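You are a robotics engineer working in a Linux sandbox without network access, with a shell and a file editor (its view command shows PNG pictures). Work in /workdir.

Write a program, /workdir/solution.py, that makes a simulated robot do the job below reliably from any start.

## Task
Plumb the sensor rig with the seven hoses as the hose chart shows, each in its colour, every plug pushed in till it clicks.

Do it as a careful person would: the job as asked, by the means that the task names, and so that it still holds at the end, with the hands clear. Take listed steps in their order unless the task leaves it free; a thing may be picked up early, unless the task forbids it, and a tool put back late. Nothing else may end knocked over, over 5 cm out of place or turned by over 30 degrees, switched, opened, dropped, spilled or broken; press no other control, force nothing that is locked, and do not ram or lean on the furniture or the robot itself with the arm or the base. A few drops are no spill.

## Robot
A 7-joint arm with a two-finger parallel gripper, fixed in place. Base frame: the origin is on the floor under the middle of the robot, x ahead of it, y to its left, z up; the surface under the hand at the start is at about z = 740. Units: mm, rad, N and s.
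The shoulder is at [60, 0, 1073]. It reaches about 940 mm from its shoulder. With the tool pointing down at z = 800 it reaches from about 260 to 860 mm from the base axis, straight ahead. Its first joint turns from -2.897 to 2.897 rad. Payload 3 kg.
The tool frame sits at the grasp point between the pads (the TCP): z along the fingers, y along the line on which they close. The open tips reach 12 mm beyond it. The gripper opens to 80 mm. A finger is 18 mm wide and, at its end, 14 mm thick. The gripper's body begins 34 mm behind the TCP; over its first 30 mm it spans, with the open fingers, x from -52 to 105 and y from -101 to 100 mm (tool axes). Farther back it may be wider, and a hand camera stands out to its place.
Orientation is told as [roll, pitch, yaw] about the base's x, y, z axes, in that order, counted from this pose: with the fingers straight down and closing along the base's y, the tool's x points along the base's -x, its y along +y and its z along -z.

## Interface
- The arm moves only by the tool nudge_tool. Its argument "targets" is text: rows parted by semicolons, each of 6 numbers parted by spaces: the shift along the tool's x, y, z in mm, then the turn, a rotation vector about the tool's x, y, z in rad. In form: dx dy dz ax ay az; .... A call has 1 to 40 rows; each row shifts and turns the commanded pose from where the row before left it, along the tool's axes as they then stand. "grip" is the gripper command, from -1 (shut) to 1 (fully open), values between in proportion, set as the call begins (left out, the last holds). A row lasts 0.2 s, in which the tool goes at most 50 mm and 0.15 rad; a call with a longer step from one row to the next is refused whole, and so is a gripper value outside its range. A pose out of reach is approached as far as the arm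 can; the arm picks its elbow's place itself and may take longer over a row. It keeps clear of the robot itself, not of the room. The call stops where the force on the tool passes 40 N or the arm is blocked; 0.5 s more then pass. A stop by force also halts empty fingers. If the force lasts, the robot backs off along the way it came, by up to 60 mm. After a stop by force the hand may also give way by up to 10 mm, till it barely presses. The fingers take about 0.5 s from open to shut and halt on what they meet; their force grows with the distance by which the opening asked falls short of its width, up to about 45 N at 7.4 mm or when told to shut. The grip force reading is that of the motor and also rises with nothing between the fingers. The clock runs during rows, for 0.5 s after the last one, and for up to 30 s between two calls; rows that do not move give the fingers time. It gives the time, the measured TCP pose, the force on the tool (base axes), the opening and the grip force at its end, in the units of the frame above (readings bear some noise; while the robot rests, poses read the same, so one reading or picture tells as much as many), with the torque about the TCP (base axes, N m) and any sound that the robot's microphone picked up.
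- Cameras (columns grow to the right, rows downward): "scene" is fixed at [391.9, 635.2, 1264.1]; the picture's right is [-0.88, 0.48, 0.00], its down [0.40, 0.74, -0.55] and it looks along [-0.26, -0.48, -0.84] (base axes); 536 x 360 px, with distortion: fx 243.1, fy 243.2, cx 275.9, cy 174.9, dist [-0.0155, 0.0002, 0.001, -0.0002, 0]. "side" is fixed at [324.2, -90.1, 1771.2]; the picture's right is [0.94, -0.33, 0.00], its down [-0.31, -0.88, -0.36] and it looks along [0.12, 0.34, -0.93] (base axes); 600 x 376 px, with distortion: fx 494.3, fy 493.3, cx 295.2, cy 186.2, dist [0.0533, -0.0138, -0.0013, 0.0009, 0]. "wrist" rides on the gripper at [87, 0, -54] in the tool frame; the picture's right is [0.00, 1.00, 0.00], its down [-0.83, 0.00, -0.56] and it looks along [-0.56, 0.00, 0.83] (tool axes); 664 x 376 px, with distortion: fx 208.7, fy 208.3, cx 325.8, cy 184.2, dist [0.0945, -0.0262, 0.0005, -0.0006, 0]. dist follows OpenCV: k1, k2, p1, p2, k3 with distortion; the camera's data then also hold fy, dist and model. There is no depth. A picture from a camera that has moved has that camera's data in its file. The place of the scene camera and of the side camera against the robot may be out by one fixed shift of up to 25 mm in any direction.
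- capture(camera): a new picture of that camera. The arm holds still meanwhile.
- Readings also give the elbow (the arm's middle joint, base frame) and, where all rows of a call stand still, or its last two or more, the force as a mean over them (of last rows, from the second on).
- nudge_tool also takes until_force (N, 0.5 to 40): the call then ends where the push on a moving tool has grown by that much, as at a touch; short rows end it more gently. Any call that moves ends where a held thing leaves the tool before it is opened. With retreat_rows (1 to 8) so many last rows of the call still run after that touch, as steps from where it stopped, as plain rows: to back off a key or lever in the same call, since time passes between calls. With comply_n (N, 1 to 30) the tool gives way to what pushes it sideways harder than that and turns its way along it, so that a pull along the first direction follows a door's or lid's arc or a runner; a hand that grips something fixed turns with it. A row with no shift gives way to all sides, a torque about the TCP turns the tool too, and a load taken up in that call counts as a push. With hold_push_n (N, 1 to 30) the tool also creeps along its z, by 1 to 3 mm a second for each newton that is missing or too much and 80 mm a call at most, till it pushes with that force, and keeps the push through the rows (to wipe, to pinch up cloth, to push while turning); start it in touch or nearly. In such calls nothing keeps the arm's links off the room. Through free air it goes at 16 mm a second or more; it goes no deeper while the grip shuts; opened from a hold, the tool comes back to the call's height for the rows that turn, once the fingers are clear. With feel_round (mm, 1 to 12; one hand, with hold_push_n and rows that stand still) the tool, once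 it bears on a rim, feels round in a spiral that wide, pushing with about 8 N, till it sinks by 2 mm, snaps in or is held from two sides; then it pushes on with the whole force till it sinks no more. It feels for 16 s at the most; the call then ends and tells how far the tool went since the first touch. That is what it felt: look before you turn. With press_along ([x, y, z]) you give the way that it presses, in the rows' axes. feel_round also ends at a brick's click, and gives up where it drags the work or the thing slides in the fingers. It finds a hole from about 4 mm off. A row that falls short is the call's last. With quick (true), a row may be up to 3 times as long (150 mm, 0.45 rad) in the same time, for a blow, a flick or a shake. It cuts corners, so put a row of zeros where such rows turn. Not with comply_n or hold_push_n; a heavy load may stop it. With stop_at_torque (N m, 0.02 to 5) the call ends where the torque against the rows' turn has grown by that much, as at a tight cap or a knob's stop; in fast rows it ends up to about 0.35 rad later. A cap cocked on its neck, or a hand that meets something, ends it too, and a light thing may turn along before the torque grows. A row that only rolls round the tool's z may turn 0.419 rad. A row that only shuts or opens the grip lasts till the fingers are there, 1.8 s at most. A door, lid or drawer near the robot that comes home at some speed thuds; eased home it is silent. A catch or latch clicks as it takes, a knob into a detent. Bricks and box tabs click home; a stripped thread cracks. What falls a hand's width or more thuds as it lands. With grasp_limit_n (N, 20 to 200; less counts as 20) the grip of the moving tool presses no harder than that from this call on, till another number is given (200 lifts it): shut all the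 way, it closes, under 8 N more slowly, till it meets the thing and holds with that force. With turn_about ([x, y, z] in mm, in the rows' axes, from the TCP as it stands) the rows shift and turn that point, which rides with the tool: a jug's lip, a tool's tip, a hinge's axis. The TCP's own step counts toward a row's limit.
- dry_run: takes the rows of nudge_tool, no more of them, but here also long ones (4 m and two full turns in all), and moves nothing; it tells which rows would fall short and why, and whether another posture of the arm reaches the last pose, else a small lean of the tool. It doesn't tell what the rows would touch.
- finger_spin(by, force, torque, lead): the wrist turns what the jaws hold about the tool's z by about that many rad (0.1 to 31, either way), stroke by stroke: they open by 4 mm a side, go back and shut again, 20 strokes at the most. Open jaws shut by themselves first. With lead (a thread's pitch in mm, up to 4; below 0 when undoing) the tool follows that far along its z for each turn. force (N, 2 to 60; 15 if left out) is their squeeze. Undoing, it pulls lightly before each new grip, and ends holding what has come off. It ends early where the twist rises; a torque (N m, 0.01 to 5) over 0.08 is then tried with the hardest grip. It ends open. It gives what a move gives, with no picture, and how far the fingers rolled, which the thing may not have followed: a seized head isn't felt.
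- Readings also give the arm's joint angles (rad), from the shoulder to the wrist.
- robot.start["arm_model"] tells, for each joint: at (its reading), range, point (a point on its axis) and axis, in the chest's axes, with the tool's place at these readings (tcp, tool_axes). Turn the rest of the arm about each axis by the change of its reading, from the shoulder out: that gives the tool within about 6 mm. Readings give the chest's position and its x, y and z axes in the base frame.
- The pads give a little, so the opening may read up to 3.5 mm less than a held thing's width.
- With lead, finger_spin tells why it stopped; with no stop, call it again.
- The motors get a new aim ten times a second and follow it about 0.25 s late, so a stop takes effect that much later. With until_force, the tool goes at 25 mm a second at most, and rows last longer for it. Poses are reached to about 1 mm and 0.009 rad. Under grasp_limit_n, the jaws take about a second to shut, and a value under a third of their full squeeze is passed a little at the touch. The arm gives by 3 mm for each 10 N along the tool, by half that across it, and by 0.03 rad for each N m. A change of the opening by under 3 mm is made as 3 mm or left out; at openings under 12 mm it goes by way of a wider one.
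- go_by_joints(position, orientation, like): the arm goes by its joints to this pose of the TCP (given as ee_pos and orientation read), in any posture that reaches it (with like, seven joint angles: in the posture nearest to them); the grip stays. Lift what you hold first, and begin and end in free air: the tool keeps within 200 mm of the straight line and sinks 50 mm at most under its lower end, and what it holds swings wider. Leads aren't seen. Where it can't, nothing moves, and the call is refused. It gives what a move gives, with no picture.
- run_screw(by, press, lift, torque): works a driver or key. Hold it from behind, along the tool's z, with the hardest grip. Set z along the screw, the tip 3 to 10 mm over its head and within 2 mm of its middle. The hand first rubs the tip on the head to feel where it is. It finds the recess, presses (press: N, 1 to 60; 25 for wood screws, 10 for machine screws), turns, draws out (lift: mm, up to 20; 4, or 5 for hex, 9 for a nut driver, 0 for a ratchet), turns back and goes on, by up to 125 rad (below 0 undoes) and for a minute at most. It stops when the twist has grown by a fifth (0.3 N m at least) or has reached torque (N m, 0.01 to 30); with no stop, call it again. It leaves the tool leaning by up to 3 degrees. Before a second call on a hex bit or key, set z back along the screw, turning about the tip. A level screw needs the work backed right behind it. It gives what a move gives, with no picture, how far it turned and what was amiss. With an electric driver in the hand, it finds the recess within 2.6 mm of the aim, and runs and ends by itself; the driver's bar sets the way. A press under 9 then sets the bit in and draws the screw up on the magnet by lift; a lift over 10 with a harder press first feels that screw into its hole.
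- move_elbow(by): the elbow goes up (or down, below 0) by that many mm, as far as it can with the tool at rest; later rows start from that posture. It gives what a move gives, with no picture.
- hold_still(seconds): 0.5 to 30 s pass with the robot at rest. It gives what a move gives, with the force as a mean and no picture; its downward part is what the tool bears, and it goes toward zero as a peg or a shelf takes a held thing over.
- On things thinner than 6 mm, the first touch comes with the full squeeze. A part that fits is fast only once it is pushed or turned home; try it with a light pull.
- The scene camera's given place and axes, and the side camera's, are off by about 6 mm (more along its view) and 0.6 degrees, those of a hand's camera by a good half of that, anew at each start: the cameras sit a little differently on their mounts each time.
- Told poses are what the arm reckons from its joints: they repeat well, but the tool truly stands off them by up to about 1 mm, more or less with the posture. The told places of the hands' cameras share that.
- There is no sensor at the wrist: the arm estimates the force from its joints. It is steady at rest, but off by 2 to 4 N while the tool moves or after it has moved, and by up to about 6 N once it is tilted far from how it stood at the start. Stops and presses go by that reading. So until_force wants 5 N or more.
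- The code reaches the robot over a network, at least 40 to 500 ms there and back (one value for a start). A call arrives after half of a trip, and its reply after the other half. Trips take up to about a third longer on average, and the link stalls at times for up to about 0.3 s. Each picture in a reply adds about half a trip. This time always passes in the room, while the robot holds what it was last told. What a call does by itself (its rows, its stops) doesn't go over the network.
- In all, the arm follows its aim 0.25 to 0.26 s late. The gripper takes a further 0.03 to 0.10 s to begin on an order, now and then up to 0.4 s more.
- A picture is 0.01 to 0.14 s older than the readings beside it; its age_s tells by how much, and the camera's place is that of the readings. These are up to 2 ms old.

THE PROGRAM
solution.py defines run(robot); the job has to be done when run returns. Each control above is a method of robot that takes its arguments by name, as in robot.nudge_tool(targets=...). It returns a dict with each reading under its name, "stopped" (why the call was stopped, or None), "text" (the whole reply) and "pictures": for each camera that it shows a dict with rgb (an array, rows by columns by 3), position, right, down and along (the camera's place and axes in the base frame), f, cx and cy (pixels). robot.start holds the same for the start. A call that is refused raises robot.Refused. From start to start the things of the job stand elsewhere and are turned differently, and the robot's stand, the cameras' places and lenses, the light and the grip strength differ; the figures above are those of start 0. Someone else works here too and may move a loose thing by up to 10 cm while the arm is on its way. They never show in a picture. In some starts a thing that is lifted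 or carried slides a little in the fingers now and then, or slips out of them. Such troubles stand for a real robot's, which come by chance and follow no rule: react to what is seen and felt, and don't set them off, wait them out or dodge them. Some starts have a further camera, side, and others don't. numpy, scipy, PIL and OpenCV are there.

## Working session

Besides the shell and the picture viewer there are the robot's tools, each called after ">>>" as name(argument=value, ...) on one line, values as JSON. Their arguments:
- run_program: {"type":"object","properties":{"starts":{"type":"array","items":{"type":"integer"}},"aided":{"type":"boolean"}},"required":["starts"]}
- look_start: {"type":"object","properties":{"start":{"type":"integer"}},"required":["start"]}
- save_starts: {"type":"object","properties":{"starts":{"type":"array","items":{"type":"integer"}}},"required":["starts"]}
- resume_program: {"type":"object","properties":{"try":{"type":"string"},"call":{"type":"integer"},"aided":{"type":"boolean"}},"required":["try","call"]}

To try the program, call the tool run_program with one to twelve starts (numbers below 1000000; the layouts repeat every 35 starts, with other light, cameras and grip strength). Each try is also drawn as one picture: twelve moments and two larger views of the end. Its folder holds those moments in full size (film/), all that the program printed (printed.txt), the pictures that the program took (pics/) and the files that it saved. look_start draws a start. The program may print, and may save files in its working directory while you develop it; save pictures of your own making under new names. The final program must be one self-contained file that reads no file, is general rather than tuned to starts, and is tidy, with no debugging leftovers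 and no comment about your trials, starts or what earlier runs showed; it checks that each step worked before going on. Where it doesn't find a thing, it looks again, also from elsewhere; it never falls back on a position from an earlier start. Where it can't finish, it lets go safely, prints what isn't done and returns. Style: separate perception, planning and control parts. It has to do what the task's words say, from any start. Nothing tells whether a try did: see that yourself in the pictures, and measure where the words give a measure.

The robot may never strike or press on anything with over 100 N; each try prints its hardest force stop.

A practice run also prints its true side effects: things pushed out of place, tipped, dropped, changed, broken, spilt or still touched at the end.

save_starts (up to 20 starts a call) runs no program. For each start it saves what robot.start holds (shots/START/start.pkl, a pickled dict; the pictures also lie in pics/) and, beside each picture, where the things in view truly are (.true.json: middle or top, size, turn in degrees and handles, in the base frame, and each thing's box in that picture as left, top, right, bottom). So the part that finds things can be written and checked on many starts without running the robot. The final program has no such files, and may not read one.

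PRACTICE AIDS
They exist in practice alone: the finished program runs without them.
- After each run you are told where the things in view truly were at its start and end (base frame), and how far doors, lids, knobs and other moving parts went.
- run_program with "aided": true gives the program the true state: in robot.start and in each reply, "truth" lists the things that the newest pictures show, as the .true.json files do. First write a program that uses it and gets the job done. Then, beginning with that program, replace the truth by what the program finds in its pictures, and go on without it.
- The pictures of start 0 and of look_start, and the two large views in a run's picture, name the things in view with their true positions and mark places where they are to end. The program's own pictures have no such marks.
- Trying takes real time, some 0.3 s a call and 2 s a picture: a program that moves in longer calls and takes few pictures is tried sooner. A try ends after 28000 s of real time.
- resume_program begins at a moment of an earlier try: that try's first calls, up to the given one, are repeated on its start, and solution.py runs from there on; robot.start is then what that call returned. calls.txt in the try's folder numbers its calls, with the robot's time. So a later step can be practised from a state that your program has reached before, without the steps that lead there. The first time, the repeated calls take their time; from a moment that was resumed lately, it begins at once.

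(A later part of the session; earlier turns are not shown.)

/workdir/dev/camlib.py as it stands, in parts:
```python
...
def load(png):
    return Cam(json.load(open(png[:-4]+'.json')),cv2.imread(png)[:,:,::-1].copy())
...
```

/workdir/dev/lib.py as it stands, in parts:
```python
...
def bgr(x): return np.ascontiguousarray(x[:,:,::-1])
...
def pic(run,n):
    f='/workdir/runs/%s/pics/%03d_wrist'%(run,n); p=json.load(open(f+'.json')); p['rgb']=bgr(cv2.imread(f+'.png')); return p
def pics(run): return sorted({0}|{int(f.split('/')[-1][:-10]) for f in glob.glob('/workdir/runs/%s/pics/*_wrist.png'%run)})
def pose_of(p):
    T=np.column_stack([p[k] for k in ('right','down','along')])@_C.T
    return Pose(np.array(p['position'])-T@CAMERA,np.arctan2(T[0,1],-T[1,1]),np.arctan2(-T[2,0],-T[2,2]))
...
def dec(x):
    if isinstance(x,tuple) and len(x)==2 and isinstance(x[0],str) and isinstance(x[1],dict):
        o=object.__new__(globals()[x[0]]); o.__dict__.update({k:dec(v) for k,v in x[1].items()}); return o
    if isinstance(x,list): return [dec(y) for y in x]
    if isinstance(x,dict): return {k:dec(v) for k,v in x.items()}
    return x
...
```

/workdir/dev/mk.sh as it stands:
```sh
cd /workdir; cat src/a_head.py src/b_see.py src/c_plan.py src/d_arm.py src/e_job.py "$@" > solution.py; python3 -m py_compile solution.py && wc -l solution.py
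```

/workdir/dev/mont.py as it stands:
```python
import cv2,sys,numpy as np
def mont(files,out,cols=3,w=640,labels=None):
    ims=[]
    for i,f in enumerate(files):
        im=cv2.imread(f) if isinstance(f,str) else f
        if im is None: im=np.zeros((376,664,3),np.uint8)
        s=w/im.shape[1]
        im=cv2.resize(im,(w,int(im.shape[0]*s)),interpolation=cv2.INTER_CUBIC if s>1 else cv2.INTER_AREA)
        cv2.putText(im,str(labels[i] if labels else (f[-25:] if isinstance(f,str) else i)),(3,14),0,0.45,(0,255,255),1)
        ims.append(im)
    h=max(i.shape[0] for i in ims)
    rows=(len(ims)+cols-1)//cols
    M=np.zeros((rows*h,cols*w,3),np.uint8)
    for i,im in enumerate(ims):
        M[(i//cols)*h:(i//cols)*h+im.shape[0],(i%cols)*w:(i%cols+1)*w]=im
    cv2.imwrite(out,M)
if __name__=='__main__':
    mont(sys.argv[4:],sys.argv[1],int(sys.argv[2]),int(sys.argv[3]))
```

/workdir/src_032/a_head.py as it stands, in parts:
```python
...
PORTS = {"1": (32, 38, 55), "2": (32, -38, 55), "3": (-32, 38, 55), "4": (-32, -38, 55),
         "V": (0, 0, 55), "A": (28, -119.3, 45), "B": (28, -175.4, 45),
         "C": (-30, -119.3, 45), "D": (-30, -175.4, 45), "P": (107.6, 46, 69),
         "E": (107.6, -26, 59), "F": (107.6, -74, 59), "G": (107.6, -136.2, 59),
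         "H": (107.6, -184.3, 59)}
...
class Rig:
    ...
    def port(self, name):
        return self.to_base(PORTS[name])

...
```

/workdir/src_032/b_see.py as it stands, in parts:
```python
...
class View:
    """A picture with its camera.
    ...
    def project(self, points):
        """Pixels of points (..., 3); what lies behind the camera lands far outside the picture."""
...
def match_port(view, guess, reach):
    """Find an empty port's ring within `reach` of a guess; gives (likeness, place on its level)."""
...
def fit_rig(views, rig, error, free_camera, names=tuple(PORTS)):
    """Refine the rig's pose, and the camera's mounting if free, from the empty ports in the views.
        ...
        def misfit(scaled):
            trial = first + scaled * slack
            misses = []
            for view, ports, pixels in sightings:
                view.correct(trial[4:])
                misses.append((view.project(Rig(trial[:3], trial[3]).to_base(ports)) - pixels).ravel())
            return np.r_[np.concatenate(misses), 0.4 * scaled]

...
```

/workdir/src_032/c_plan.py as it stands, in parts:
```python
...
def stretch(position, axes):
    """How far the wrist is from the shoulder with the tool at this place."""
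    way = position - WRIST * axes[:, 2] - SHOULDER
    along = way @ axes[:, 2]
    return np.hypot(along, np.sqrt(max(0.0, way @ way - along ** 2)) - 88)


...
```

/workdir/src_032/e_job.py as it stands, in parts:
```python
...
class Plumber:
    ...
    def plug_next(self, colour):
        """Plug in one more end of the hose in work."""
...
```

View /workdir/runs/032_start88/film.png

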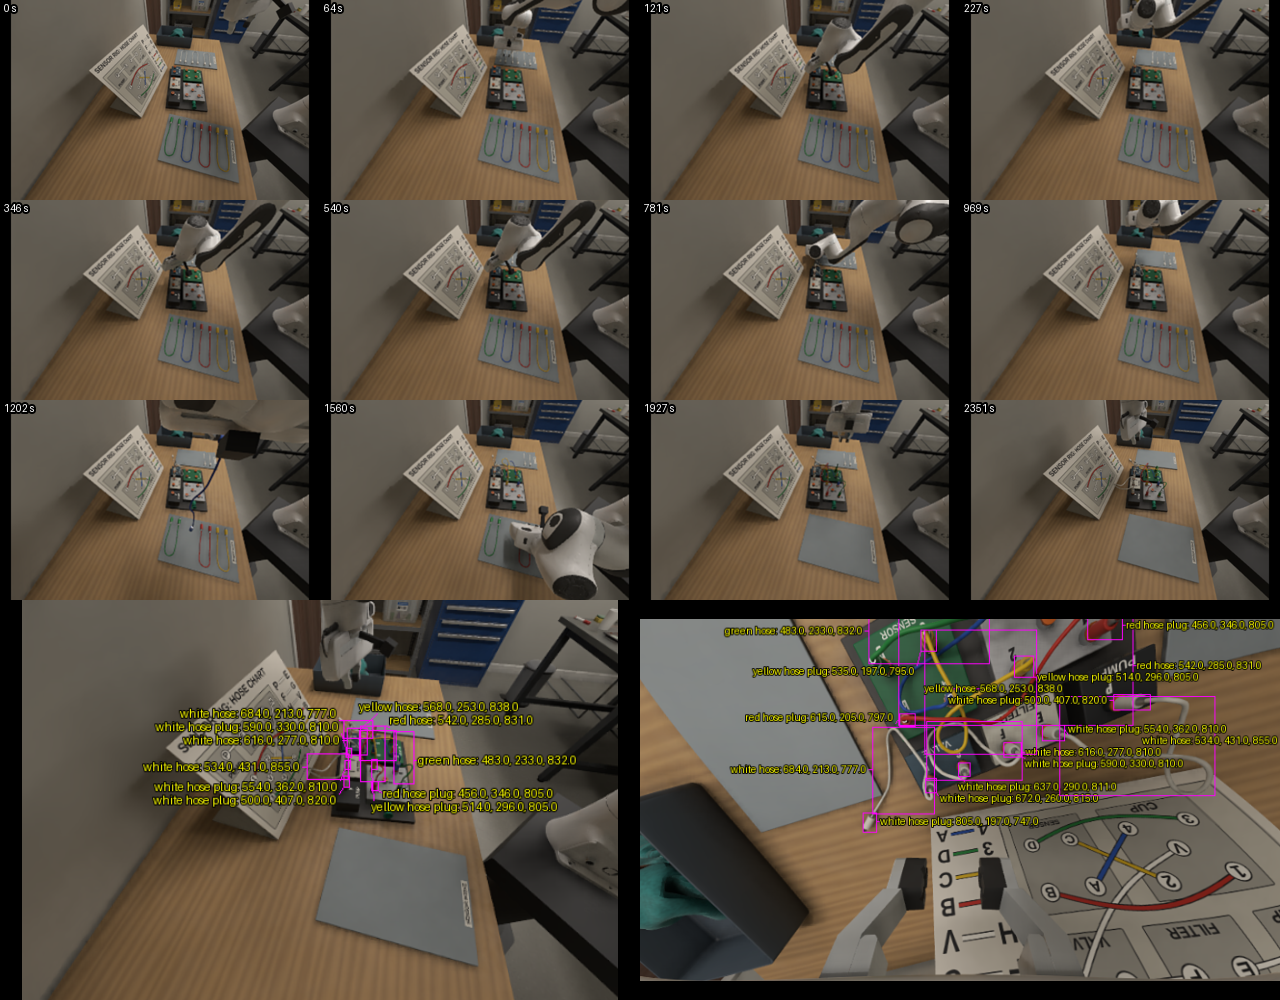

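```bash
cd /workdir; for s in 66 69 35 36 39 40 41; do python3 dev/sm.py 032_start$s | cut -c1-170; done
```

```text
032_start66
59 [138 -293 17] h97 p-2.3 p1.0 >G h136 t20 #58 |s0.9/0.39 k19 ut6 f1.5 1.2 OK6
138 [194 -359 15] h305 p-0.2 >F h136 t20 #102 |s0.7/0.48 k27 ut5 f0.6 2.0 NO7 t2 Rt2 OK4
218 [49 -305 15] h99 p-1.5 >H h136 t20 #157 |s-2.1/0.32 k35 ut4 f0.8 1.3 NO7 t1 Rt2 OK4
305 [193 -394 16] h309 p-2.0 p0.8 >V h136 t20 #213 |s2.2/0.37 k44 ut5 f1.5 2.1 OK7
381 [-21 198 15] h274 p-1.4 >A h126 t20 #261 |s-0.5/0.64 k52 u f0.4 1.8 OK5
462 [111 -339 17] h273 p-1.5 >4 h136 t20 #307 |s-0.2/0.62 k60 u f0.3 1.9 OK7
534 [-165 190 15] h273 p-1.2 >C h126 t20 #356 |s-0.2/0.43 k68 ut5 f0.1 2.0 OK6
618 [52 -335 17] h274 r-9(7) p-0.2 >2 h16 t20 #404 |s0.9/0.62 k76 ut1 f0.3 1.8 OK6
691 [-93 194 15] h274 p-1.1 >1 h326 t20 #454 |s-0.4/0.66 k84 ut1 f-0.4 2.0 OK7
769 [-118 216 17] h111(9) p-3.6 p0.0 >B h256 t20 #503 |s-1.1/0.59 k93 ut24
   808 seat TROUBLE there is no room beside the port Pose([35 -144 96] h256 t20) |s0.3/0.58 k96 ut24
   830 seat TROUBLE there is no room beside the port Pose([36 -145 94] h256 t20)
   830 insert TROUBLE there is no room beside the port Pose([36 -145 94] h256 t20)
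   830 plan_set_down Plug([-97 216 14] h126 r0)
879 [-80 152 21] h73 r-36(31) p-0.9
   889 plan_set_down Plug([-97 216 14] h126 r0)
932 [-91 204 21] h91 r-34(27) p-0.9 >B h256 t20 #595 |s-1.6/0.47 k112 ut4 f-0.4 1.4 NO7 t5 Rt5 OK5
1024 [51 202 15] h274 p-1.6 >3 h266 t20 #656 |s-1.0/0.58 k120 u f-0.3 0.1 0.4 2.0 OK6
1106 [21 260 18] h54 r-13 p-0.7 >D h266 t20 #706 |s-1.8/0.57 k128 u f-0.3 1.2 NO7 R OK5
1192 [-3 -312 15] h98 p-0.9 >P h226 t20 #764 |s-0.5/0.30 k136 ut0 f0.9 0.1 -0.1 1.7 NO7 t3 Rt2 OK5
1291 [41 266 17] h107 p-1.1 >E h226 t20 #823 |s-2.4/0.38 k144 ut3 f0.2 1.7 OK7
032_start69
62 [9 -297 15] h76 p-0.6 >G h142 t20 #54 |s0.3/0.29 k18 ut46 ffailed -
   112 seat TROUBLE the port's hole was not found Pose([103 -133 103] h142 t20) |s2.2/0.24 k21 ut46 ffailed -
   134 seat TROUBLE the port's hole was not found Pose([102 -132 106] h142 t20)
   134 insert TROUBLE the port's hole was not found Pose([102 -132 106] h142 t20)
   134 plan_set_down Plug([12 -397 14] h346 r0)
189 [26 -409 15] h327 p-0.8 >G h132 t25 #124 |s-0.7/0.44 k32 ut5 f0.5 2.5 OK6
281 [42 -319 17] h282(2) p-1.0 >F h132 t20 #168 |s0.0/0.41 k40 ut4 f0.9 1.0 NO7 t2 Rt2 OK5
368 [-78 -274 15] h76 p-0.7 >H h142 t20 #223 |s-1.0/0.35 k48 ut2 f-0.1 2.1 NO7 t2 Rt2 OK4
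   451 pick TROUBLE the plug cannot be reached Pose([-5 -288 202] h123 t-12)
   470 pick TROUBLE the plug cannot be reached Pose([-6 -290 202] h122 t-12)
   488 pick TROUBLE the plug cannot be reached Pose([-5 -289 205] h123 t-12)
   520 draw_out True true [-0.1 -1.6 28.1] hand [-2.9 1.3 11.9] tilt 5 F [1.2 0.2 -0.3]
   520 unplug None >H h122 t20 #325 |s0.4/0.45 p0.38 k66 ut0 f2.2 1.9 OK7
602 [-47 -327 17] h208 p-0.5 >V h122 t20 #370 |s0.2/0.37 k74 ut3 f0.4 2.3 OK5
675 [113 196 15] h251 p-1.2 >A h82 t20 #416 |s-0.1/0.61 k82 u
   731 seat TROUBLE there is no room beside the port Pose([25 -150 95] h82 t20) |s0.2/0.64 k85 u f0.8 1.4 NO7 R OK6
809 [-17 -357 17] h274 p-1.2 >4 h122 t20 #492 |s-0.2/0.52 k93 u f0.4 1.6 NO7 R OK4
897 [-24 240 17] h251 p-1.0 >C h122 t20 #548 |s0.3/0.52 p0.55 k101 ut5 f1.0 0.1 0.7 1.1 NO7 t1 Rt2 OK9
1014 [-21 -360 17] h282 p-0.9 >2 h82 t20 #614 |s-0.3/0.59 k109 ut5 f0.2 1.1 OK5
1102 [9 229 16] h251 p-2.1 p0.2 >1 h272 t20 #670 |s0.7/0.51 k118 ut3 f-0.4 1.8 OK6
1191 [-6 279 16] h85 p-1.2 >B h252 t20 #718 |s-2.3/0.58 k126 ut0 f-0.0 1.9 OK5
1273 [146 185 16] h251 p-0.9 >3 h272 t20 #765 |s-0.2/0.48 p0.00 k134 u f-0.2 2.2 OK6
1363 [-45 273 17] h77 p-3.4 p-0.6 >D h272 t20 #817 |s-1.5/0.57 k143 u f0.3 2.3 OK6
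1447 [-165 -250 15] h75 p-1.0 >P h302 t15 #866 |s-1.4/0.34 k151 ut2 f0.7 1.9 OK4
1537 [-9 262 18] h130(7) p-3.1 p-2.6 p-3.0 >E h222 t20 #917 |s-3.5/0.30 k161 ut0 f-0.0 2.3 OK7
032_start35
76 [60 -332 16] h86 p-1.8 >G h144 t20 #54 |s-1.2/0.36 k18 ut0 f-1.3 1.7 OK7
170 [125 -376 16] h280 p0.1 >F h134 t20 #99 |s-0.5/0.43 k26 ut1 f-0.3 1.6 NO7 t5 Rt5 OK6
275 [-30 -321 17] h83 p-1.3 >H h164 t20 #156 |s-1.5/0.46 k34 ut1 f-0.9 1.8 NO7 t4 Rt4 OK8
391 [161 -395 8] h278 p-0.6 >V h124 t20 #212 |s-0.9/0.42 k42 ut1 f0.2 1.8 OK7
481 [74 158 16] h269 p-2.0 p0.1 >A h124 t20 #264 |s-0.1/0.64 k51 u f-0.1 2.2 OK5
588 [77 -365 15] h291
   595 #304 Pose([77 -360 42] h291 t-45) F [0.4, 1.7, -1.4] 26.7 stopped in row 7: the arm was blocked (forearm on something outside
   597 #305 Pose([77 -360 31] h291 t-46) F [0.8, 0.6, -0.7] 26.7 stopped in row 9: the arm was blocked (forearm on something outside
   599 #306 Pose([79 -360 31] h291 t-46) F [1.0, 1.4, -0.3] 26.7 stopped in row 4: the arm was blocked (forearm on something outside
   603 pick TROUBLE the grasp missed the barrel Pose([80 -361 34] h291 t-46)
644 [81 -363 16] h295 p-1.6 >4 h124 t20 #343 |s-2.6/0.64 k66 u f-0.4 2.2 OK5
738 [-108 160 15] h270 p-1.3 >C h114 t20 #392 |s-2.2/0.52 k74 ut1 f-0.7 2.3 OK5
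841 [24 -343 17] h264 r-15(10) p0.3 >2 h104 t20 #438 |s0.2/0.57 k82 ut1 f-0.3 1.9 OK7
937 [-36 159 15] h269 p-1.0 >1 h274 t20 #491 |s-1.9/0.59 k90 ut2 f-0.7 1.3 NO7 t2 Rt2 OK4
1048 [-75 260 16] h108 p-1.3 >B h254 t20 #546 |s-1.9/0.66 k98 ut3 f-0.5 1.6 OK7
1143 [109 158 15] h271 p-1.3 >3 h284 t20 #596 |s-1.5/0.58 k106 ut4 f0.4 1.2 OK7
1246 [-51 245 20] h64 r-14 p-1.8 >D h274 t20 #645 |s-2.5/0.64 k114 u f0.1 2.4 OK5
1340 [-119 -312 16] h83 p-0.6 >P h4 t20 #695 |s-0.4/0.43 k122 ut5 f0.8 2.0 NO7 t5 Rt5 OK11
1466 [-57 214 15] h132 p-0.8 >E h224 t20 #754 |s0.0/0.31 k130 ut1 f0.1 3.1 OK5
032_start36
79 [11 -294 16] h81 p-0.8 >G h143 t20 #55 |s0.1/0.45 k18 ut6 f0.2 2.6 OK6
171 [96 -373 8] h268
   181 sweep_clear [25.9 2. 0. ]
   187 pick TROUBLE the grasp missed the barrel Pose([122 -369 27] h268 t-45)
227 [119 -374 8] h277 p-0.7 >F h133 t20 #135 |s-1.2/0.32 k33 ut1 f0.5 1.3 OK6
313 [-77 -279 16] h81 p-1.8 >H h133 t25 #182 |s-0.7/0.39 k41 ut4 f0.0 1.7 NO7 t1 Rt1 OK5
419 [97 -405 7] h274
   429 sweep_clear [25.5 5.1 0. ] p-1.7 >V h123 t20 #240 |s-2.6/0.41 k49 ut1 f-0.4 2.7 OK4
511 [62 195 16] h255 p-1.5 >A h133 t20 #286 |s-2.4/0.59 k57 u f-0.5 2.4 OK5
610 [57 -352 15] h288
   613 #324 Pose([54 -353 47] h288 t-46) F [-1.6, -2.5, 1.7] 26.6 stopped in row 6: the arm was blocked (forearm on something outsid
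   613 caught Pose([54 -353 47] h288 t-46) F [-1.6 -2.5 1.7]
   613 pick TROUBLE something lies over the plug Pose([54 -353 47] h288 t-46)
651 [58 -352 15] h289 p-0.5 >4 h123 t20 #356 |s-1.4/0.65 k72 u f-1.2 1.9 OK5
740 [-113 242 15] h255 p-1.8 >C h113 t20 #406 |s-3.0/0.64 k80 ut3 f-1.3 1.7 NO7 t4 Rt4 OK7
865 [-1 -343 18] h254 r-13(11) p-0.1 >2 h103 t20 #464 |s-1.4/0.63 k88 ut3 f-0.5 2.6 OK5
954 [-44 223 15] h255 p-1.5 >1 h273 t20 #513 |s-2.3/0.59 k96 ut3 f-0.1 1.7 NO7 t2 Rt3 OK3
1064 [-64 263 16] h102 p-0.5 >B h253 t20 #570 |s0.2/0.64 k104 ut4 f0.2 1.5 NO7 t4 Rt4 OK10
1178 [95 186 14] h255 p-1.4 >3 h283 t20 #635 |s-2.9/0.59 k112 u f-0.5 2.1 OK4 (dry1)
1273 [-73 264 18] h82 r-17 p-1.7 >D h273 t20 #680 |s-1.1/0.48 k120 u f-0.6 2.7 OK5
1367 [-166 -263 16] h79 p-1.8 >P h303 t15 #730 |s-1.0/0.41 k128 ut1 f-0.3 1.5 OK5
1463 [-3 257 18] h128(9) p-3.2 p-3.6 p-2.7 >E h223 t20 #782 |s-2.2/0.41 k138 ut5 f0.8 1.4 NO7 t1 Rt1 OK5
032_start39
68 [31 -323 14] h77 p-0.3 >G h135 t20 #54 |s-0.1/0.34 k18 ut2 f0.3 2.4 OK7
155 [86 -377 16] h262 p-0.5 >F h135 t20 #99 |s0.0/0.33 k26 ut1 f0.9 1.2 NO7 t2 Rt3 OK7
252 [-56 -302 16] h76 p-2.2 p0.4 >H h135 t25 #161 |s0.0/0.32 k35 ut2 f-1.6 2.8 OK7
346 [116 -412 9] h279 r-5(2)
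   356 sweep_clear [11.4 23.4 0. ] p-4.0 p-0.9 >V h125 t20 #215 |s-0.7/0.31 k44 ut1 f-0.1 2.0 NO7 t4 Rt4 OK5
450 [122 167 16] h256 p-1.4 >A h125 t20 #271 |s-1.8/0.57 k52 u f-0.4 1.8 NO7 R OK6
560 [60 -352 16] h290
   565 #322 Pose([60 -347 32] h290 t-45) F [2.1, 0.1, 1.4] 27.0 stopped in row 5: the arm was blocked (forearm on something outside)
   566 #323 Pose([62 -348 33] h290 t-45) F [0.9, -0.8, 1.0] 27.0 stopped in row 3: the arm was blocked (forearm on something outside
   568 #324 Pose([63 -348 33] h290 t-46) F [2.1, -1.5, 0.7] 27.0 stopped in row 4: the arm was blocked (forearm on something outside
   572 pick TROUBLE the grasp missed the barrel Pose([62 -348 35] h290 t-46)
608 [65 -351 16] h297 p-1.4 >4 h125 t20 #360 |s-2.3/0.63 k67 u f-0.6 1.7 OK6
695 [-54 213 15] h255 p-1.7 >C h115 t20 #410 |s-2.0/0.45 k75 ut1 f-0.6 2.4 OK6
789 [9 -347 17] h258(9) p-2.0 p0.2 >2 h85 t20 #460 |s-0.2/0.54 k84 ut2 f-0.4 2.1 NO7 t4 Rt4 OK12
899 [16 194 16] h256 p-2.0 p0.7 >1 h275 t20 #530 |s0.6/0.53 k93 ut6 f0.1 2.5 OK6
997 [-2 275 17] h82(2) p-2.2 p0.9 >B h255 t20 #580 |s0.8/0.57 k102 ut6 f0.6 2.3 NO7 t5 Rt4 OK5
1106 [157 158 15] h256 p-1.1 >3 h265 t20 #642 |s-0.8/0.52 k110 u f-0.1 2.1 OK7 (dry1)
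1200 [-17 269 19] h69 r-1 p-3.8 p-0.3 >D h275 t20 #695 |s-0.4/0.58 k119 u f0.5 2.2 NO7 R OK10
1313 [-142 -279 16] h77 p-1.7 >P h295 t20 #758 |s-1.4/0.29 k127 ut3 f-0.2 0.3 0.1 1.9 NO7 t3 Rt3 OK11
1436 [-3 247 18] h134(11) p-4.7 p-4.0 p-1.1 >E h225 t20 #831 |s-0.8/0.29 k137 ut3 f-0.2 0.9 NO7 t1 Rt1 OK4
032_start40
73 [62 -286 16] h90 p-1.1 >G h139 t20 #55 |s-0.2/0.42 k18 ut0 f0.0 0.4 1.6 NO7 t2 Rt2 OK5
179 [128 -365 16] h282 p-0.5 >F h139 t20 #112 |s-1.2/0.44 k26 ut0 f0.0 2.6 OK4
260 [-28 -286 15] h89 p-0.8 >H h159 t20 #157 |s-0.3/0.47 k34 ut3 f0.6 1.6 OK6
351 [159 -395 8] h280
   360 sweep_clear [25.5 4.9 0. ]
   366 pick TROUBLE the grasp missed the barrel Pose([183 -385 28] h280 t-45)
402 [185 -391 8] h296 p-1.7 >V h129 t20 #236 |s-2.4/0.37 k49 ut1 f-0.2 1.7 OK5
493 [72 205 15] h264 p-2.0 p1.0 >A h129 t20 #290 |s0.5/0.60 k58 u f0.1 1.4 OK5
590 [95 -361 13] h296
   593 #327 Pose([95 -358 58] h295 t-45) F [-2.7, -0.8, -2.6] 26.8 stopped in row 5: the arm was blocked (forearm on something outsi
   593 caught Pose([95 -358 58] h295 t-45) F [-2.7 -0.8 -2.6]
   593 pick TROUBLE something lies over the plug Pose([95 -358 58] h295 t-45)
631 [95 -361 16] h296 p-0.5 >4 h129 t20 #360 |s-1.5/0.62 k73 u f-0.4 2.3 OK4
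723 [-109 222 15] h264 p-1.2 >C h119 t20 #410 |s-1.8/0.57 k81 ut1 f-0.3 1.9 OK6
816 [-1 -331 19] h249 r-19(21) p-1.5 >2 h359 t20 #455 |s-1.5/0.61 k89 ut3 f-0.3 1.6 NO7 t2 Rt2 OK4
916 [-38 215 16] h265 p-1.9 >1 h269 t20 #512 |s-2.2/0.57 p0.21 k97 ut3 f-0.2 1.5 OK6
1012 [-73 259 16] h107 p-1.0 >B h259 t20 #562 |s-0.7/0.59 k105 ut2 f-0.5 1.5 OK5
1097 [107 202 15] h265 p-1.7 >3 h279 t20 #610 |s-2.0/0.42 k113 u f-0.1 1.1 OK7 (dry1)
1193 [-69 267 18] h85 r-16 p-3.1 p-1.7 >D h269 t20 #663 |s-1.0/0.53 k122 u f-0.1 1.9 OK5
1285 [-80 -285 16] h91 p-1.9 >P h229 t20 #711 |s-1.9/0.29 k130 ut3 f-0.7 1.5 OK6
1381 [41 259 16] h106 p-0.3 >E h199 t20 #757 |s0.0/0.43 k138 ut1 f-0.3 2.2 OK6
032_start41
62 [99 -285 17] h89 p-0.8 >G h144 t20 #54 |s-1.2/0.28 k18 ut4 f0.4 0.1 2.4 OK5
144 [155 -361 16] h287 p0.4 >F h134 t20 #100 |s1.4/0.39 k26 ut1 f0.2 1.8 NO7 t3 Rt3 OK6
230 [9 -280 16] h87 p-1.6 >H h134 t20 #156 |s-2.0/0.31 k34 ut7 f1.1 2.0 OK6
312 [144 -408 16] h289 p-0.4 >V h124 t20 #200 |s0.8/0.40 k42 ut5 f1.0 1.7 OK5
385 [100 224 14] h266 p-1.1 >A h124 t20 #246 |s0.1/0.65 k50 u f0.6 1.8 OK5
475 [90 -357 14] h296
   478 #285 Pose([90 -352 49] h297 t-45) F [0.1, 0.7, -1.6] 26.8 stopped in row 5: the arm was blocked; the commanded pose is now th
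   478 caught Pose([90 -352 49] h297 t-45) F [0.1 0.7 -1.6]
   478 pick TROUBLE something lies over the plug Pose([90 -352 49] h297 t-45)
513 [90 -347 17] h308 p-1.2 >4 h124 t20 #318 |s-0.5/0.61 k65 u f-0.7 2.2 NO7 R OK3
606 [-81 236 16] h267 p-0.8 >C h114 t20 #376 |s0.8/0.62 k73 ut3 f0.3 2.1 OK4
689 [14 -342 17] h258(4) p-1.4 >2 h4 t20 #419 |s-0.1/0.60 k81 ut6 f1.0 2.2 NO7 t5 Rt4 OK2
774 [-9 231 16] h267 p-1.3 >1 h274 t20 #475 |s-1.0/0.58 k89 ut1 f-0.5 2.1 OK5
855 [-53 266 16] h98 p-2.5 p0.0 >B h254 t20 #526 |s-1.8/0.57 k98 ut1 f-0.4 2.7 OK5
935 [135 222 16] h266 p-0.9 >3 h284 t20 #574 |s-0.1/0.46 k106 u f-0.2 1.7 OK5 (dry1)
1016 [-70 267 18] h79 r-13 p-1.3 >D h274 t20 #620 |s-2.4/0.56 k114 u f-0.5 2.0 OK5
1097 [-43 -278 16] h88 p-0.7 >P h234 t20 #670 |s-2.8/0.31 k122 ut0 f-0.4 2.3 OK5
1183 [33 263 16] h109 p-1.0 >E h224 t20 #713 |s-2.1/0.35 k130 ut0 f0.1 1.5 OK6
```

```bash
cd /workdir; cat > /tmp/c1.py <<'E'
exec(open('/workdir/dev/lib.py').read())
import os
for run in sorted(glob.glob('runs/032_*')):
    run=run[5:]; f=sorted(glob.glob('runs/%s/state_*plug_next.pkl'%run))[0]; s=dec(pickle.load(open(f,'rb'))); rig=s['st']['rig']; e=s['error']
    P=pics(run); res=[]
    for n in P[1:5]:
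        v=View(pic(run,n),e); r=[]
        for name in PORTS:
            sc,pl=match_port(v,rig.port(name),6.)
            if sc>.75: r.append(np.linalg.norm(pl-rig.port(name)))
        res.append('%d:%.2f'%(len(r),np.sqrt(np.mean(np.square(r))) if r else -1))
    p=pic(run,P[1])
    print(run,rig.origin,'%.1f'%np.degrees(rig.yaw),e[:3],np.degrees(e[3:]).round(2).tolist(),res,p['f'],p['dist'][:2],p['rgb'].shape[:2], open('runs/%s/log.txt'%run).read().count('rig moved'))
E
python3 /tmp/c1.py; sed -n 1,16p runs/032_start88/calls.txt | cut -c1-200
```

```text
032_start35 [478.5 226.1 740. ] 45.7 [-2.6 -2.3 -1.3] [-0.01, 0.38, -0.35] ['11:0.23', '14:0.27', '10:0.26', '12:0.23'] 208.7 [0.0945, -0.0262] (376, 664) 0
032_start36 [ 457.6 -122.3  739.4] 7.1 [-0.7  1.  -1.8] [0.22, 0.06, -0.14] ['11:0.27', '14:0.29', '12:0.68', '12:0.60'] 208.7 [0.0945, -0.0262] (376, 664) 0
032_start37 [461.  222.4 740. ] 45.3 [ 0.2 -3.8 -0.7] [-0.22, -0.05, 0.01] ['11:0.27', '14:0.29', '10:0.37', '12:0.29'] 208.7 [0.0945, -0.0262] (376, 664) 0
032_start38 [608.1 -44.3 740. ] 7.2 [-2.2 -2.9 -6.7] [-0.24, 0.28, -0.42] ['11:0.26', '14:0.31', '12:0.31', '12:0.21'] 208.7 [0.0945, -0.0262] (376, 664) 0
032_start39 [488.5 179.1 740.2] 55.2 [ 1.5 -5.6  1.1] [-0.26, -0.14, 0.35] ['12:0.26', '14:0.26', '11:0.43', '12:0.28'] 208.7 [0.0945, -0.0262] (376, 664) 0
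032_start40 [ 452.7 -100.   739.9] 0.6 [-0.9  0.5 -3.9] [0.15, -0.33, -0.0] ['11:0.28', '12:0.32', '11:0.36', '12:0.23'] 208.7 [0.0945, -0.0262] (376, 664) 0
032_start41 [416.4 245.6 740.1] 46.0 [ 0.6  2.3 -1. ] [-0.28, -0.21, 0.19] ['11:0.36', '12:0.36', '12:0.43', '12:0.23'] 208.7 [0.0945, -0.0262] (376, 664) 0
032_start63 [475.5 261.1 740.4] 40.8 [ 1.7 -0.6 -1.7] [0.23, -0.12, -0.33] ['11:0.26', '12:0.32', '11:0.61', '12:0.41'] 208.7 [0.0945, -0.0262] (376, 664) 0
032_start65 [493.5 196.  740.1] 48.6 [-0.7  0.   1.7] [0.11, 0.26, -0.04] ['11:0.22', '12:0.26', '11:0.27', '12:0.25'] 208.7 [0.0945, -0.0262] (376, 664) 0
032_start66 [429.1 345.7 739.8] 34.0 [-4.8  3.1  0.5] [0.4, 0.02, -0.75] ['11:0.26', '14:0.29', '12:0.35', '12:0.33'] 208.7 [0.0945, -0.0262] (376, 664) 0
032_start69 [515.2 202.3 739.9] 57.9 [ 0.1  2.4 -3.3] [-0.23, -0.21, 0.13] ['11:0.42', '12:0.38', '8:0.46', '12:0.49'] 208.7 [0.0945, -0.0262] (376, 664) 0
032_start88 [462.7 295.5 740. ] 51.4 [-2.5 -0.3 -3.4] [0.17, 0.99, -1.31] ['11:0.36', '12:0.36', '7:1.12', '12:0.61'] 208.7 [0.0945, -0.0262] (376, 664) 7
1 2.0 s nudge_tool
2 2.2 s dry_run
3 4.1 s nudge_tool
4 4.3 s capture
5 4.6 s dry_run
6 7.5 s nudge_tool
7 7.7 s capture
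8 8.0 s dry_run
9 10.9 s nudge_tool
10 11.1 s capture
11 11.4 s dry_run
12 13.3 s nudge_tool
13 13.4 s capture
14 14.3 s dry_run
15 17.2 s nudge_tool
16 17.4 s capture
```

```bash
cd /workdir; cat > /tmp/c2.py <<'E'
exec(open('/workdir/dev/lib.py').read())
run='032_start88'
f=sorted(glob.glob('runs/%s/state_*plug_next.pkl'%run))[0]; s=dec(pickle.load(open(f,'rb'))); rig=s['st']['rig']; e=s['error']
P=pics(run); V=[View(pic(run,n),e) for n in P[1:5]]
T=[]
for v in V:
    po=pose_of(v.picture); print(po.position,np.degrees([po.heading,po.tilt]),v.picture.get('age_s'),stretch(po.position,po.axes))
    print({n:(round(sc,2),(pl-rig.port(n))[:2].round(1).tolist()) for n in PORTS for sc,pl in [match_port(v,rig.port(n),8.)] if sc>.6})
    im=bgr(v.rgb).copy()
    for n in PORTS: cv2.circle(im,tuple(v.project(rig.port(n)[None])[0].round().astype(int).tolist()),1,(0,255,0),-1)
    T.append(im)
cv2.imwrite('view/a.png',np.vstack([np.hstack(T[:2]),np.hstack(T[2:])]))
for idx in ([0,1,2,3],[0,1,3],[0,1,2],[1,2,3],[0,2,3]):
    r,er,n=fit_rig([V[i] for i in idx],rig,np.zeros(6),True); print(idx,r.origin,'%.2f'%np.degrees(r.yaw),er[:3],np.degrees(er[3:]).round(2).tolist(),n)
E
python3 /tmp/c2.py; head -12 runs/032_start88/printed.txt | cut -c1-200; sed -n 9,14p runs/032_start88/calls.txt; cat runs/032_start88/pics/$(ls runs/032_start88/pics | sed -n 5p)
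```

```text
[553.8 252.1 973.7] [150.  -29.8] 0.101 543.7418238070912
{'1': (0.96, [-0.2, -0.0]), '2': (0.96, [-0.1, -0.2]), '3': (0.96, [0.2, -0.3]), '4': (0.96, [0.1, -0.2]), 'V': (0.97, [-0.0, -0.3]), 'A': (0.95, [-0.3, -0.1]), 'B': (0.95, [-0.5, 0.0]), 'C': (0.95, [-0.1, 0.3]), 'P': (0.95, [0.1, -0.6]), 'E': (0.95, [-0.2, -0.2]), 'F': (0.95, [-0.1, -0.4])}
[516.7 254.2 937.1] [-129.8  -10. ] 0.097 476.549675749465
{'1': (0.93, [-0.4, 0.5]), '2': (0.94, [-0.0, 0.4]), '3': (0.94, [-0.4, 0.2]), '4': (0.96, [0.0, -0.0]), 'V': (0.95, [-0.1, 0.3]), 'A': (0.95, [0.2, 0.4]), 'B': (0.95, [0.3, 0.4]), 'C': (0.95, [0.1, 0.1]), 'D': (0.94, [0.2, 0.2]), 'P': (0.92, [0.2, 0.0]), 'F': (0.93, [0.0, 0.3]), 'H': (0.88, [-0.1, 0.2])}
[587.3 205.7 945.4] [-45.5  10.2] 0.083 500.66669330527367
{'1': (0.6, [-0.2, -1.8]), '2': (0.63, [-0.2, -1.7]), '3': (0.67, [0.0, -2.1]), '4': (0.6, [0.2, -1.9]), 'A': (0.93, [-0.5, -0.9]), 'B': (0.95, [-0.4, -0.9]), 'C': (0.94, [-0.4, -1.3]), 'D': (0.94, [-0.4, -1.4]), 'E': (0.72, [-0.9, -1.1]), 'F': (0.82, [-0.8, -0.8]), 'G': (0.91, [-0.9, -0.4]), 'H': (0.92, [-0.5, -0.4])}
[495.9 298.5 931.1] [-45.  -35.1] 0.095 432.7402168732166
{'1': (0.95, [0.4, 0.8]), '2': (0.96, [0.7, 0.6]), '4': (0.95, [0.4, 0.3]), 'V': (0.96, [0.4, 0.7]), 'A': (0.95, [0.4, 0.3]), 'B': (0.95, [0.5, 0.2]), 'C': (0.93, [0.6, 0.2]), 'D': (0.93, [0.7, -0.1]), 'E': (0.96, [0.3, -0.0]), 'F': (0.95, [0.2, 0.1]), 'G': (0.95, [0.0, 0.3]), 'H': (0.95, [0.1, 0.3])}
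[0, 1, 2, 3] [462.7 295.5 740. ] 51.38 [-2.5 -0.3 -3.4] [0.16, 0.99, -1.31] 41
[0, 1, 3] [462.6 295.3 740. ] 51.67 [-1.9 -0.1 -3.5] [0.2, 0.91, -1.6] 35
[0, 1, 2] [462.7 294.9 740. ] 51.35 [-3.4 -2.2 -3.4] [-0.21, 1.08, -1.22] 30
[1, 2, 3] [463.6 297.5 740. ] 49.91 [-0.1 -0.5 -3.1] [0.08, 0.39, 0.05] 31
[0, 2, 3] [463.5 297.1 739.9] 49.86 [-1.4 -0.3 -3.6] [0.14, 0.79, 0.14] 30
white hose F-G: the grasp missed the barrel
white hose F-G: the grasp missed the barrel
white hose F-G: the grasp missed the barrel
white hose F-G: something lies over the plug
white hose F-G: something lies over the plug
white hose F-G: something lies over the plug
white hose H-V: the grasp missed the barrel
white hose H-V: the grasp missed the barrel
white hose H-V: the grasp missed the barrel
white hose H-V: the plug in port H did not come out
white hose H-V: the grasp missed the barrel
white hose H-V: the grasp missed the barrel
9 10.9 s nudge_tool
10 11.1 s capture
11 11.4 s dry_run
12 13.3 s nudge_tool
13 13.4 s capture
14 14.3 s dry_run
{"position": [341.7, 192.8, 1148.6], "right": [-0.0059, 1.0, -0.0039], "down": [0.8244, 0.007, 0.566], "along": [0.566, 0.0001, -0.8244], "f": 208.7, "cx": 325.8, "cy": 184.2, "fy": 208.3, "dist": [0.0945, -0.0262, 0.0005, -0.0006, 0], "model": "radial", "age_s": 0.095}
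```

View /workdir/view/a.png

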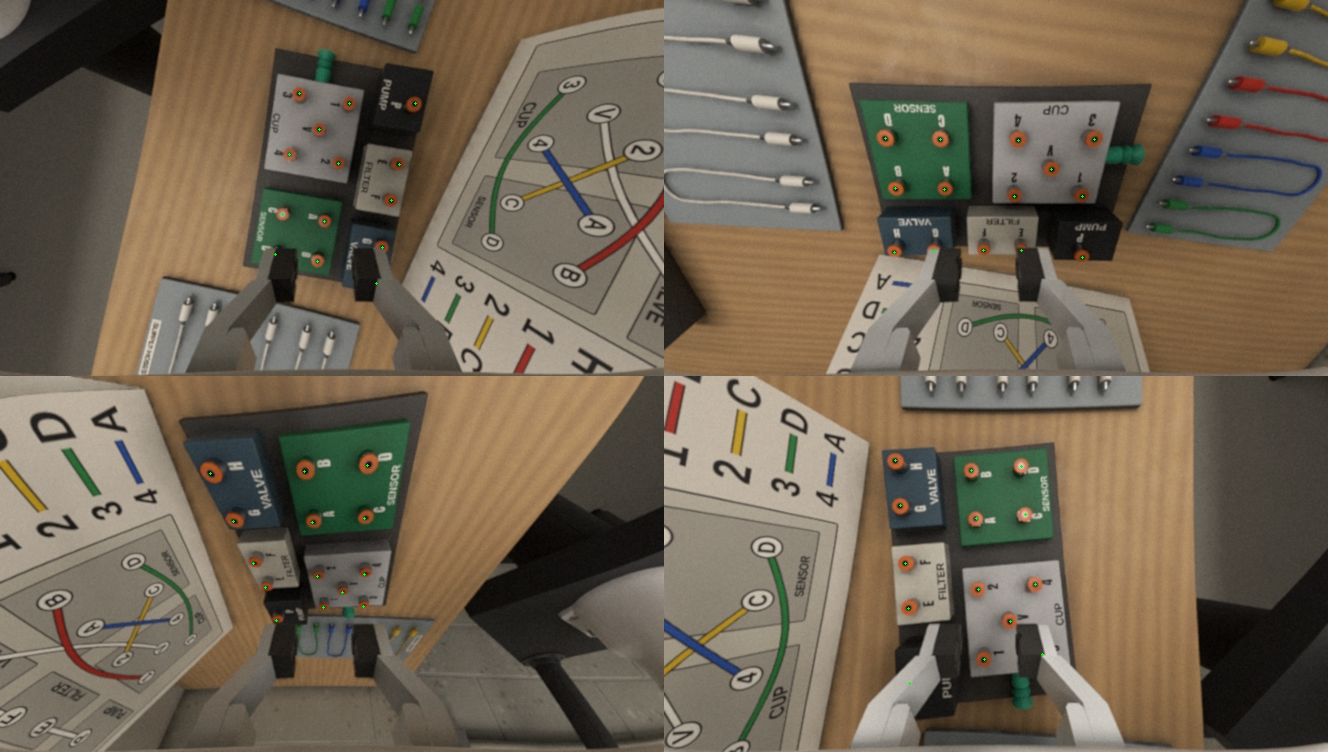

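>>> save_starts(starts=[66,69,88,63,65,35,36,37,38,39,40,41])

```text
shots/66: start.pkl, pics/000_scene.true.json, pics/000_wrist.true.json, pics/000_side.true.json
shots/69: start.pkl, pics/000_scene.true.json, pics/000_wrist.true.json, pics/000_side.true.json
shots/88: start.pkl, pics/000_scene.true.json, pics/000_wrist.true.json, pics/000_side.true.json
shots/63: start.pkl, pics/000_scene.true.json, pics/000_wrist.true.json, pics/000_side.true.json
shots/65: start.pkl, pics/000_scene.true.json, pics/000_wrist.true.json, pics/000_side.true.json
shots/35: start.pkl, pics/000_scene.true.json, pics/000_wrist.true.json, pics/000_side.true.json
shots/36: start.pkl, pics/000_scene.true.json, pics/000_wrist.true.json, pics/000_side.true.json
shots/37: start.pkl, pics/000_scene.true.json, pics/000_wrist.true.json, pics/000_side.true.json
shots/38: start.pkl, pics/000_scene.true.json, pics/000_wrist.true.json, pics/000_side.true.json
shots/39: start.pkl, pics/000_scene.true.json, pics/000_wrist.true.json, pics/000_side.true.json
shots/40: start.pkl, pics/000_scene.true.json, pics/000_wrist.true.json, pics/000_side.true.json
shots/41: start.pkl, pics/000_scene.true.json, pics/000_wrist.true.json, pics/000_side.true.json
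```

```bash
cd /workdir; ls shots/88 shots/88/pics; python3 -c "
import json,glob
for f in glob.glob('shots/88/pics/*true.json')[:1]:
    for t in json.load(open(f)):
        if 'hose' not in t['name']: print(t)
"
```

```text
shots/88:
pics
start.pkl

shots/88/pics:
000_scene.json
000_scene.png
000_scene.true.json
000_side.json
000_side.png
000_side.true.json
000_wrist.json
000_wrist.png
000_wrist.true.jsonTraceback (most recent call last):
  File "<string>", line 5, in <module>
    if 'hose' not in t['name']: print(t)
                     ~^^^^^^^^
TypeError: string indices must be integers, not 'str'
```

```bash
cd /workdir; python3 -c "
import json,glob
for f in glob.glob('shots/88/pics/*true.json')[:1]:
    d=json.load(open(f)); print(d.keys())
    for k,v in d.items():
        if isinstance(v,list):
            for t in v:
                if 'hose' not in str(t.get('name')) or 'chart' in str(t.get('name')): print(str(t)[:400])
        else: print(k,str(v)[:200])
"
```

```text
dict_keys(['time_s', 'things'])
time_s 0.0
```

```bash
cd /workdir; python3 -c "
import json,glob
for f in glob.glob('shots/88/pics/*true.json'):
    d=json.load(open(f)); print(f,[t['name'] for t in d['things']][:40])
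    print(d['things'][0])
"
```

```text
shots/88/pics/000_wrist.true.json ['red hose', 'red hose plug', 'red hose plug', 'white hose', 'white hose plug', 'white hose plug', 'white hose', 'white hose plug', 'white hose plug', 'white hose', 'white hose plug', 'white hose plug', 'yellow hose', 'yellow hose plug', 'yellow hose plug', 'green hose']
{'name': 'red hose', 'centre': [216.0, 448.0, 751.0], 'corners': [[250.0, 380.0, 754.0], [279.0, 405.0, 754.0], [188.0, 502.0, 750.0], [163.0, 482.0, 750.0]], 'top_z': 755.0}
shots/88/pics/000_side.true.json ['red hose', 'red hose plug', 'red hose plug', 'white hose', 'white hose plug', 'white hose plug', 'white hose', 'white hose plug', 'white hose plug', 'white hose', 'white hose plug', 'white hose plug', 'yellow hose', 'yellow hose plug', 'yellow hose plug', 'green hose']
{'name': 'red hose', 'centre': [216.0, 448.0, 751.0], 'corners': [[250.0, 380.0, 754.0], [279.0, 405.0, 754.0], [188.0, 502.0, 750.0], [163.0, 482.0, 750.0]], 'top_z': 755.0, 'box': [378, 181, 440, 215]}
shots/88/pics/000_scene.true.json ['red hose', 'red hose plug', 'red hose plug', 'white hose', 'white hose plug', 'white hose plug', 'white hose', 'white hose plug', 'white hose plug', 'white hose', 'white hose plug', 'white hose plug', 'yellow hose', 'yellow hose plug', 'yellow hose plug', 'green hose']
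{'name': 'red hose', 'centre': [216.0, 448.0, 751.0], 'corners': [[250.0, 380.0, 754.0], [279.0, 405.0, 754.0], [188.0, 502.0, 750.0], [163.0, 482.0, 750.0]], 'top_z': 755.0, 'box': [337, 235, 359, 302]}
```

```bash
cd /workdir; cat > /tmp/c3.py <<'E'
exec(open('/workdir/dev/lib.py').read())
END={66:'436 395 551 216 595 292 561 343 622 252 431 346',69:'500 249 680 134 688 222 634 254 728 197 516 202',88:'456 346 615 205 637 290 590 330 672 260 463 297',63:'478 310 612 145 647 226 607 274 678 190 478 261',65:'487 246 643 101 666 186 621 228 702 154 494 197',35:'474 274 623 122 650 205 606 249 684 172 478 225',36:'486 -80 509 -291 582 -243 574 -181 588 -290 459 -121',37:'457 271 605 119 633 202 589 246 666 169 461 222',38:'635 -4 656 -215 730 -167 723 -106 736 -215 608 -45',39:'475 226 647 102 661 189 610 224 700 161 488 178',40:'485 -62 482 -275 561 -235 560 -173 561 -283 453 -100',41:'412 294 563 143 590 227 545 270 624 194 418 244'}
src=open('src/b_see.py').read()
def variant(w):
    g=dict(globals()); exec(src.replace('0.4 * scaled','%s * scaled'%w),g); return g['fit_rig']
F={'cur':variant('0.4'),'p':variant('np.r_[[0.4]*4,[4]*3,[6]*3]')}
for s,t in END.items():
    run='032_start%d'%s; f=sorted(glob.glob('runs/%s/state_*plug_next.pkl'%run))[0]; st=dec(pickle.load(open(f,'rb'))); rig=st['st']['rig']; e=st['error']
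    B=np.array(t.split(),float).reshape(-1,2); A=np.array([PORTS[n][:2] for n in '1BGFHV']); a=A-A.mean(0); b=B-B.mean(0)
    yaw=np.arctan2((a[:,0]*b[:,1]-a[:,1]*b[:,0]).sum(),(a*b).sum())
    V=[View(pic(run,n)) for n in pics(run)[1:13]]; out=[]
    for name,fn in F.items():
        for k in (4,10):
            r,er,n=fn(V[:k],rig,np.zeros(6),True); out.append('%s%d %5.2f %s %s n%d'%(name,k,np.degrees(r.yaw-yaw),er[:3],np.degrees(er[3:]),n))
    print(s,' | '.join(out))
E
python3 /tmp/c3.py
```

```text
66 cur4  0.39 [-4.8  3.   0.6] [ 0.4  0.  -0.7] n48 | cur10 -0.07 [-4.   2.5  1.1] [ 0.3 -0.2 -0.3] n88 | p4 -0.31 [-4.3  1.8  0.6] [ 0.1 -0.1 -0.1] n49 | p10 -0.07 [-4.   2.2  1.1] [ 0.2 -0.2 -0.3] n87
69 cur4 -0.57 [ 0.1  2.3 -3.2] [-0.2 -0.2  0.1] n43 | cur10 -0.14 [-0.3  2.  -2.5] [-0.3 -0.1 -0.2] n89 | p4 -0.40 [-0.6  2.9 -3.2] [-0.1 -0.1 -0. ] n43 | p10 -0.14 [-0.3  2.1 -2.5] [-0.3 -0.1 -0.2] n89
88 cur4  1.89 [-2.5 -0.3 -3.4] [ 0.2  1.  -1.3] n41 | cur10 -0.06 [ 1.6  0.1 -2.9] [0.2 0.  0.5] n84 | p4  0.49 [ 0.7 -0.8 -3.1] [ 0.1  0.3 -0. ] n42 | p10 -0.06 [ 1.5 -0.  -2.9] [0.2 0.  0.5] n84
63 cur4  0.64 [ 1.6 -0.4 -1.8] [ 0.2 -0.1 -0.3] n46 | cur10  0.07 [ 2.6 -1.4 -0.6] [ 0.  -0.3  0.2] n87 | p4  0.35 [ 1.2 -1.  -1.7] [ 0.1 -0.  -0. ] n46 | p10  0.08 [ 2.5 -1.4 -0.6] [ 0.  -0.3  0.2] n87
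65 cur4  0.52 [-0.7  0.1  1.7] [ 0.1  0.3 -0.1] n46 | cur10  0.04 [0.5 0.6 2.4] [ 0.2 -0.   0.4] n89 | p4  0.42 [ 0.1 -0.3  1.7] [0.  0.1 0. ] n46 | p10  0.04 [0.4 0.5 2.3] [ 0.2 -0.   0.4] n89
35 cur4  0.35 [-2.6 -2.3 -1.3] [-0.   0.4 -0.4] n47 | cur10  0.10 [-1.9 -2.3 -0.8] [-0.   0.2 -0.1] n90 | p4 -0.05 [-1.1 -2.1 -1.2] [0. 0. 0.] n47 | p10  0.10 [-1.8 -2.2 -0.7] [ 0.   0.2 -0.1] n90
36 cur4 -0.06 [-0.7  0.8 -1.7] [ 0.2  0.1 -0.1] n49 | cur10 -0.04 [-0.6  0.4 -1. ] [ 0.1  0.1 -0.1] n91 | p4 -0.19 [-0.4  0.1 -1.6] [ 0.1 -0.  -0. ] n49 | p10 -0.05 [-0.6  0.3 -1. ] [ 0.1  0.1 -0.1] n91
37 cur4  0.12 [ 0.2 -3.8 -0.7] [-0.2 -0.   0. ] n47 | cur10  0.02 [ 0.3 -3.9 -0.1] [-0.2 -0.1  0.2] n88 | p4  0.14 [ 0.1 -2.9 -0.7] [-0. -0. -0.] n47 | p10  0.02 [ 0.3 -3.7 -0.1] [-0.2 -0.1  0.1] n89
38 cur4  0.50 [-2.2 -2.9 -6.6] [-0.2  0.3 -0.4] n49 | cur10  0.01 [-1.  -3.4 -6.2] [-0.3  0.   0.1] n96 | p4  0.05 [-0.9 -2.  -6.6] [-0.  0. -0.] n49 | p10  0.01 [-1.  -3.1 -6.2] [-0.3  0.   0.1] n96
39 cur4  0.00 [ 1.5 -5.5  1.1] [-0.2 -0.1  0.3] n49 | cur10  0.14 [ 1.6 -5.1  2. ] [-0.1 -0.1  0.2] n100 | p4  0.36 [ 0.8 -4.6  0.9] [-0.  0.  0.] n49 | p10  0.15 [ 1.5 -4.9  1.9] [-0.1 -0.1  0.2] n100
40 cur4  0.26 [-0.9  0.4 -3.9] [ 0.1 -0.3  0. ] n46 | cur10  0.18 [-0.4 -0.2 -3.1] [ 0.  -0.4  0.1] n88 | p4  0.31 [-1.7 -0.1 -3.9] [ 0.  -0.2 -0. ] n46 | p10  0.19 [-0.4 -0.2 -3.1] [ 0.  -0.4  0.1] n88
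41 cur4  0.04 [ 0.6  2.3 -1. ] [-0.3 -0.2  0.2] n47 | cur10  0.16 [0.7 1.9 0. ] [-0.3 -0.2  0. ] n86 | p4  0.23 [-0.1  2.8 -1. ] [-0.2 -0.  -0. ] n47 | p10  0.17 [0.7 2.  0. ] [-0.3 -0.2  0. ] n86
```

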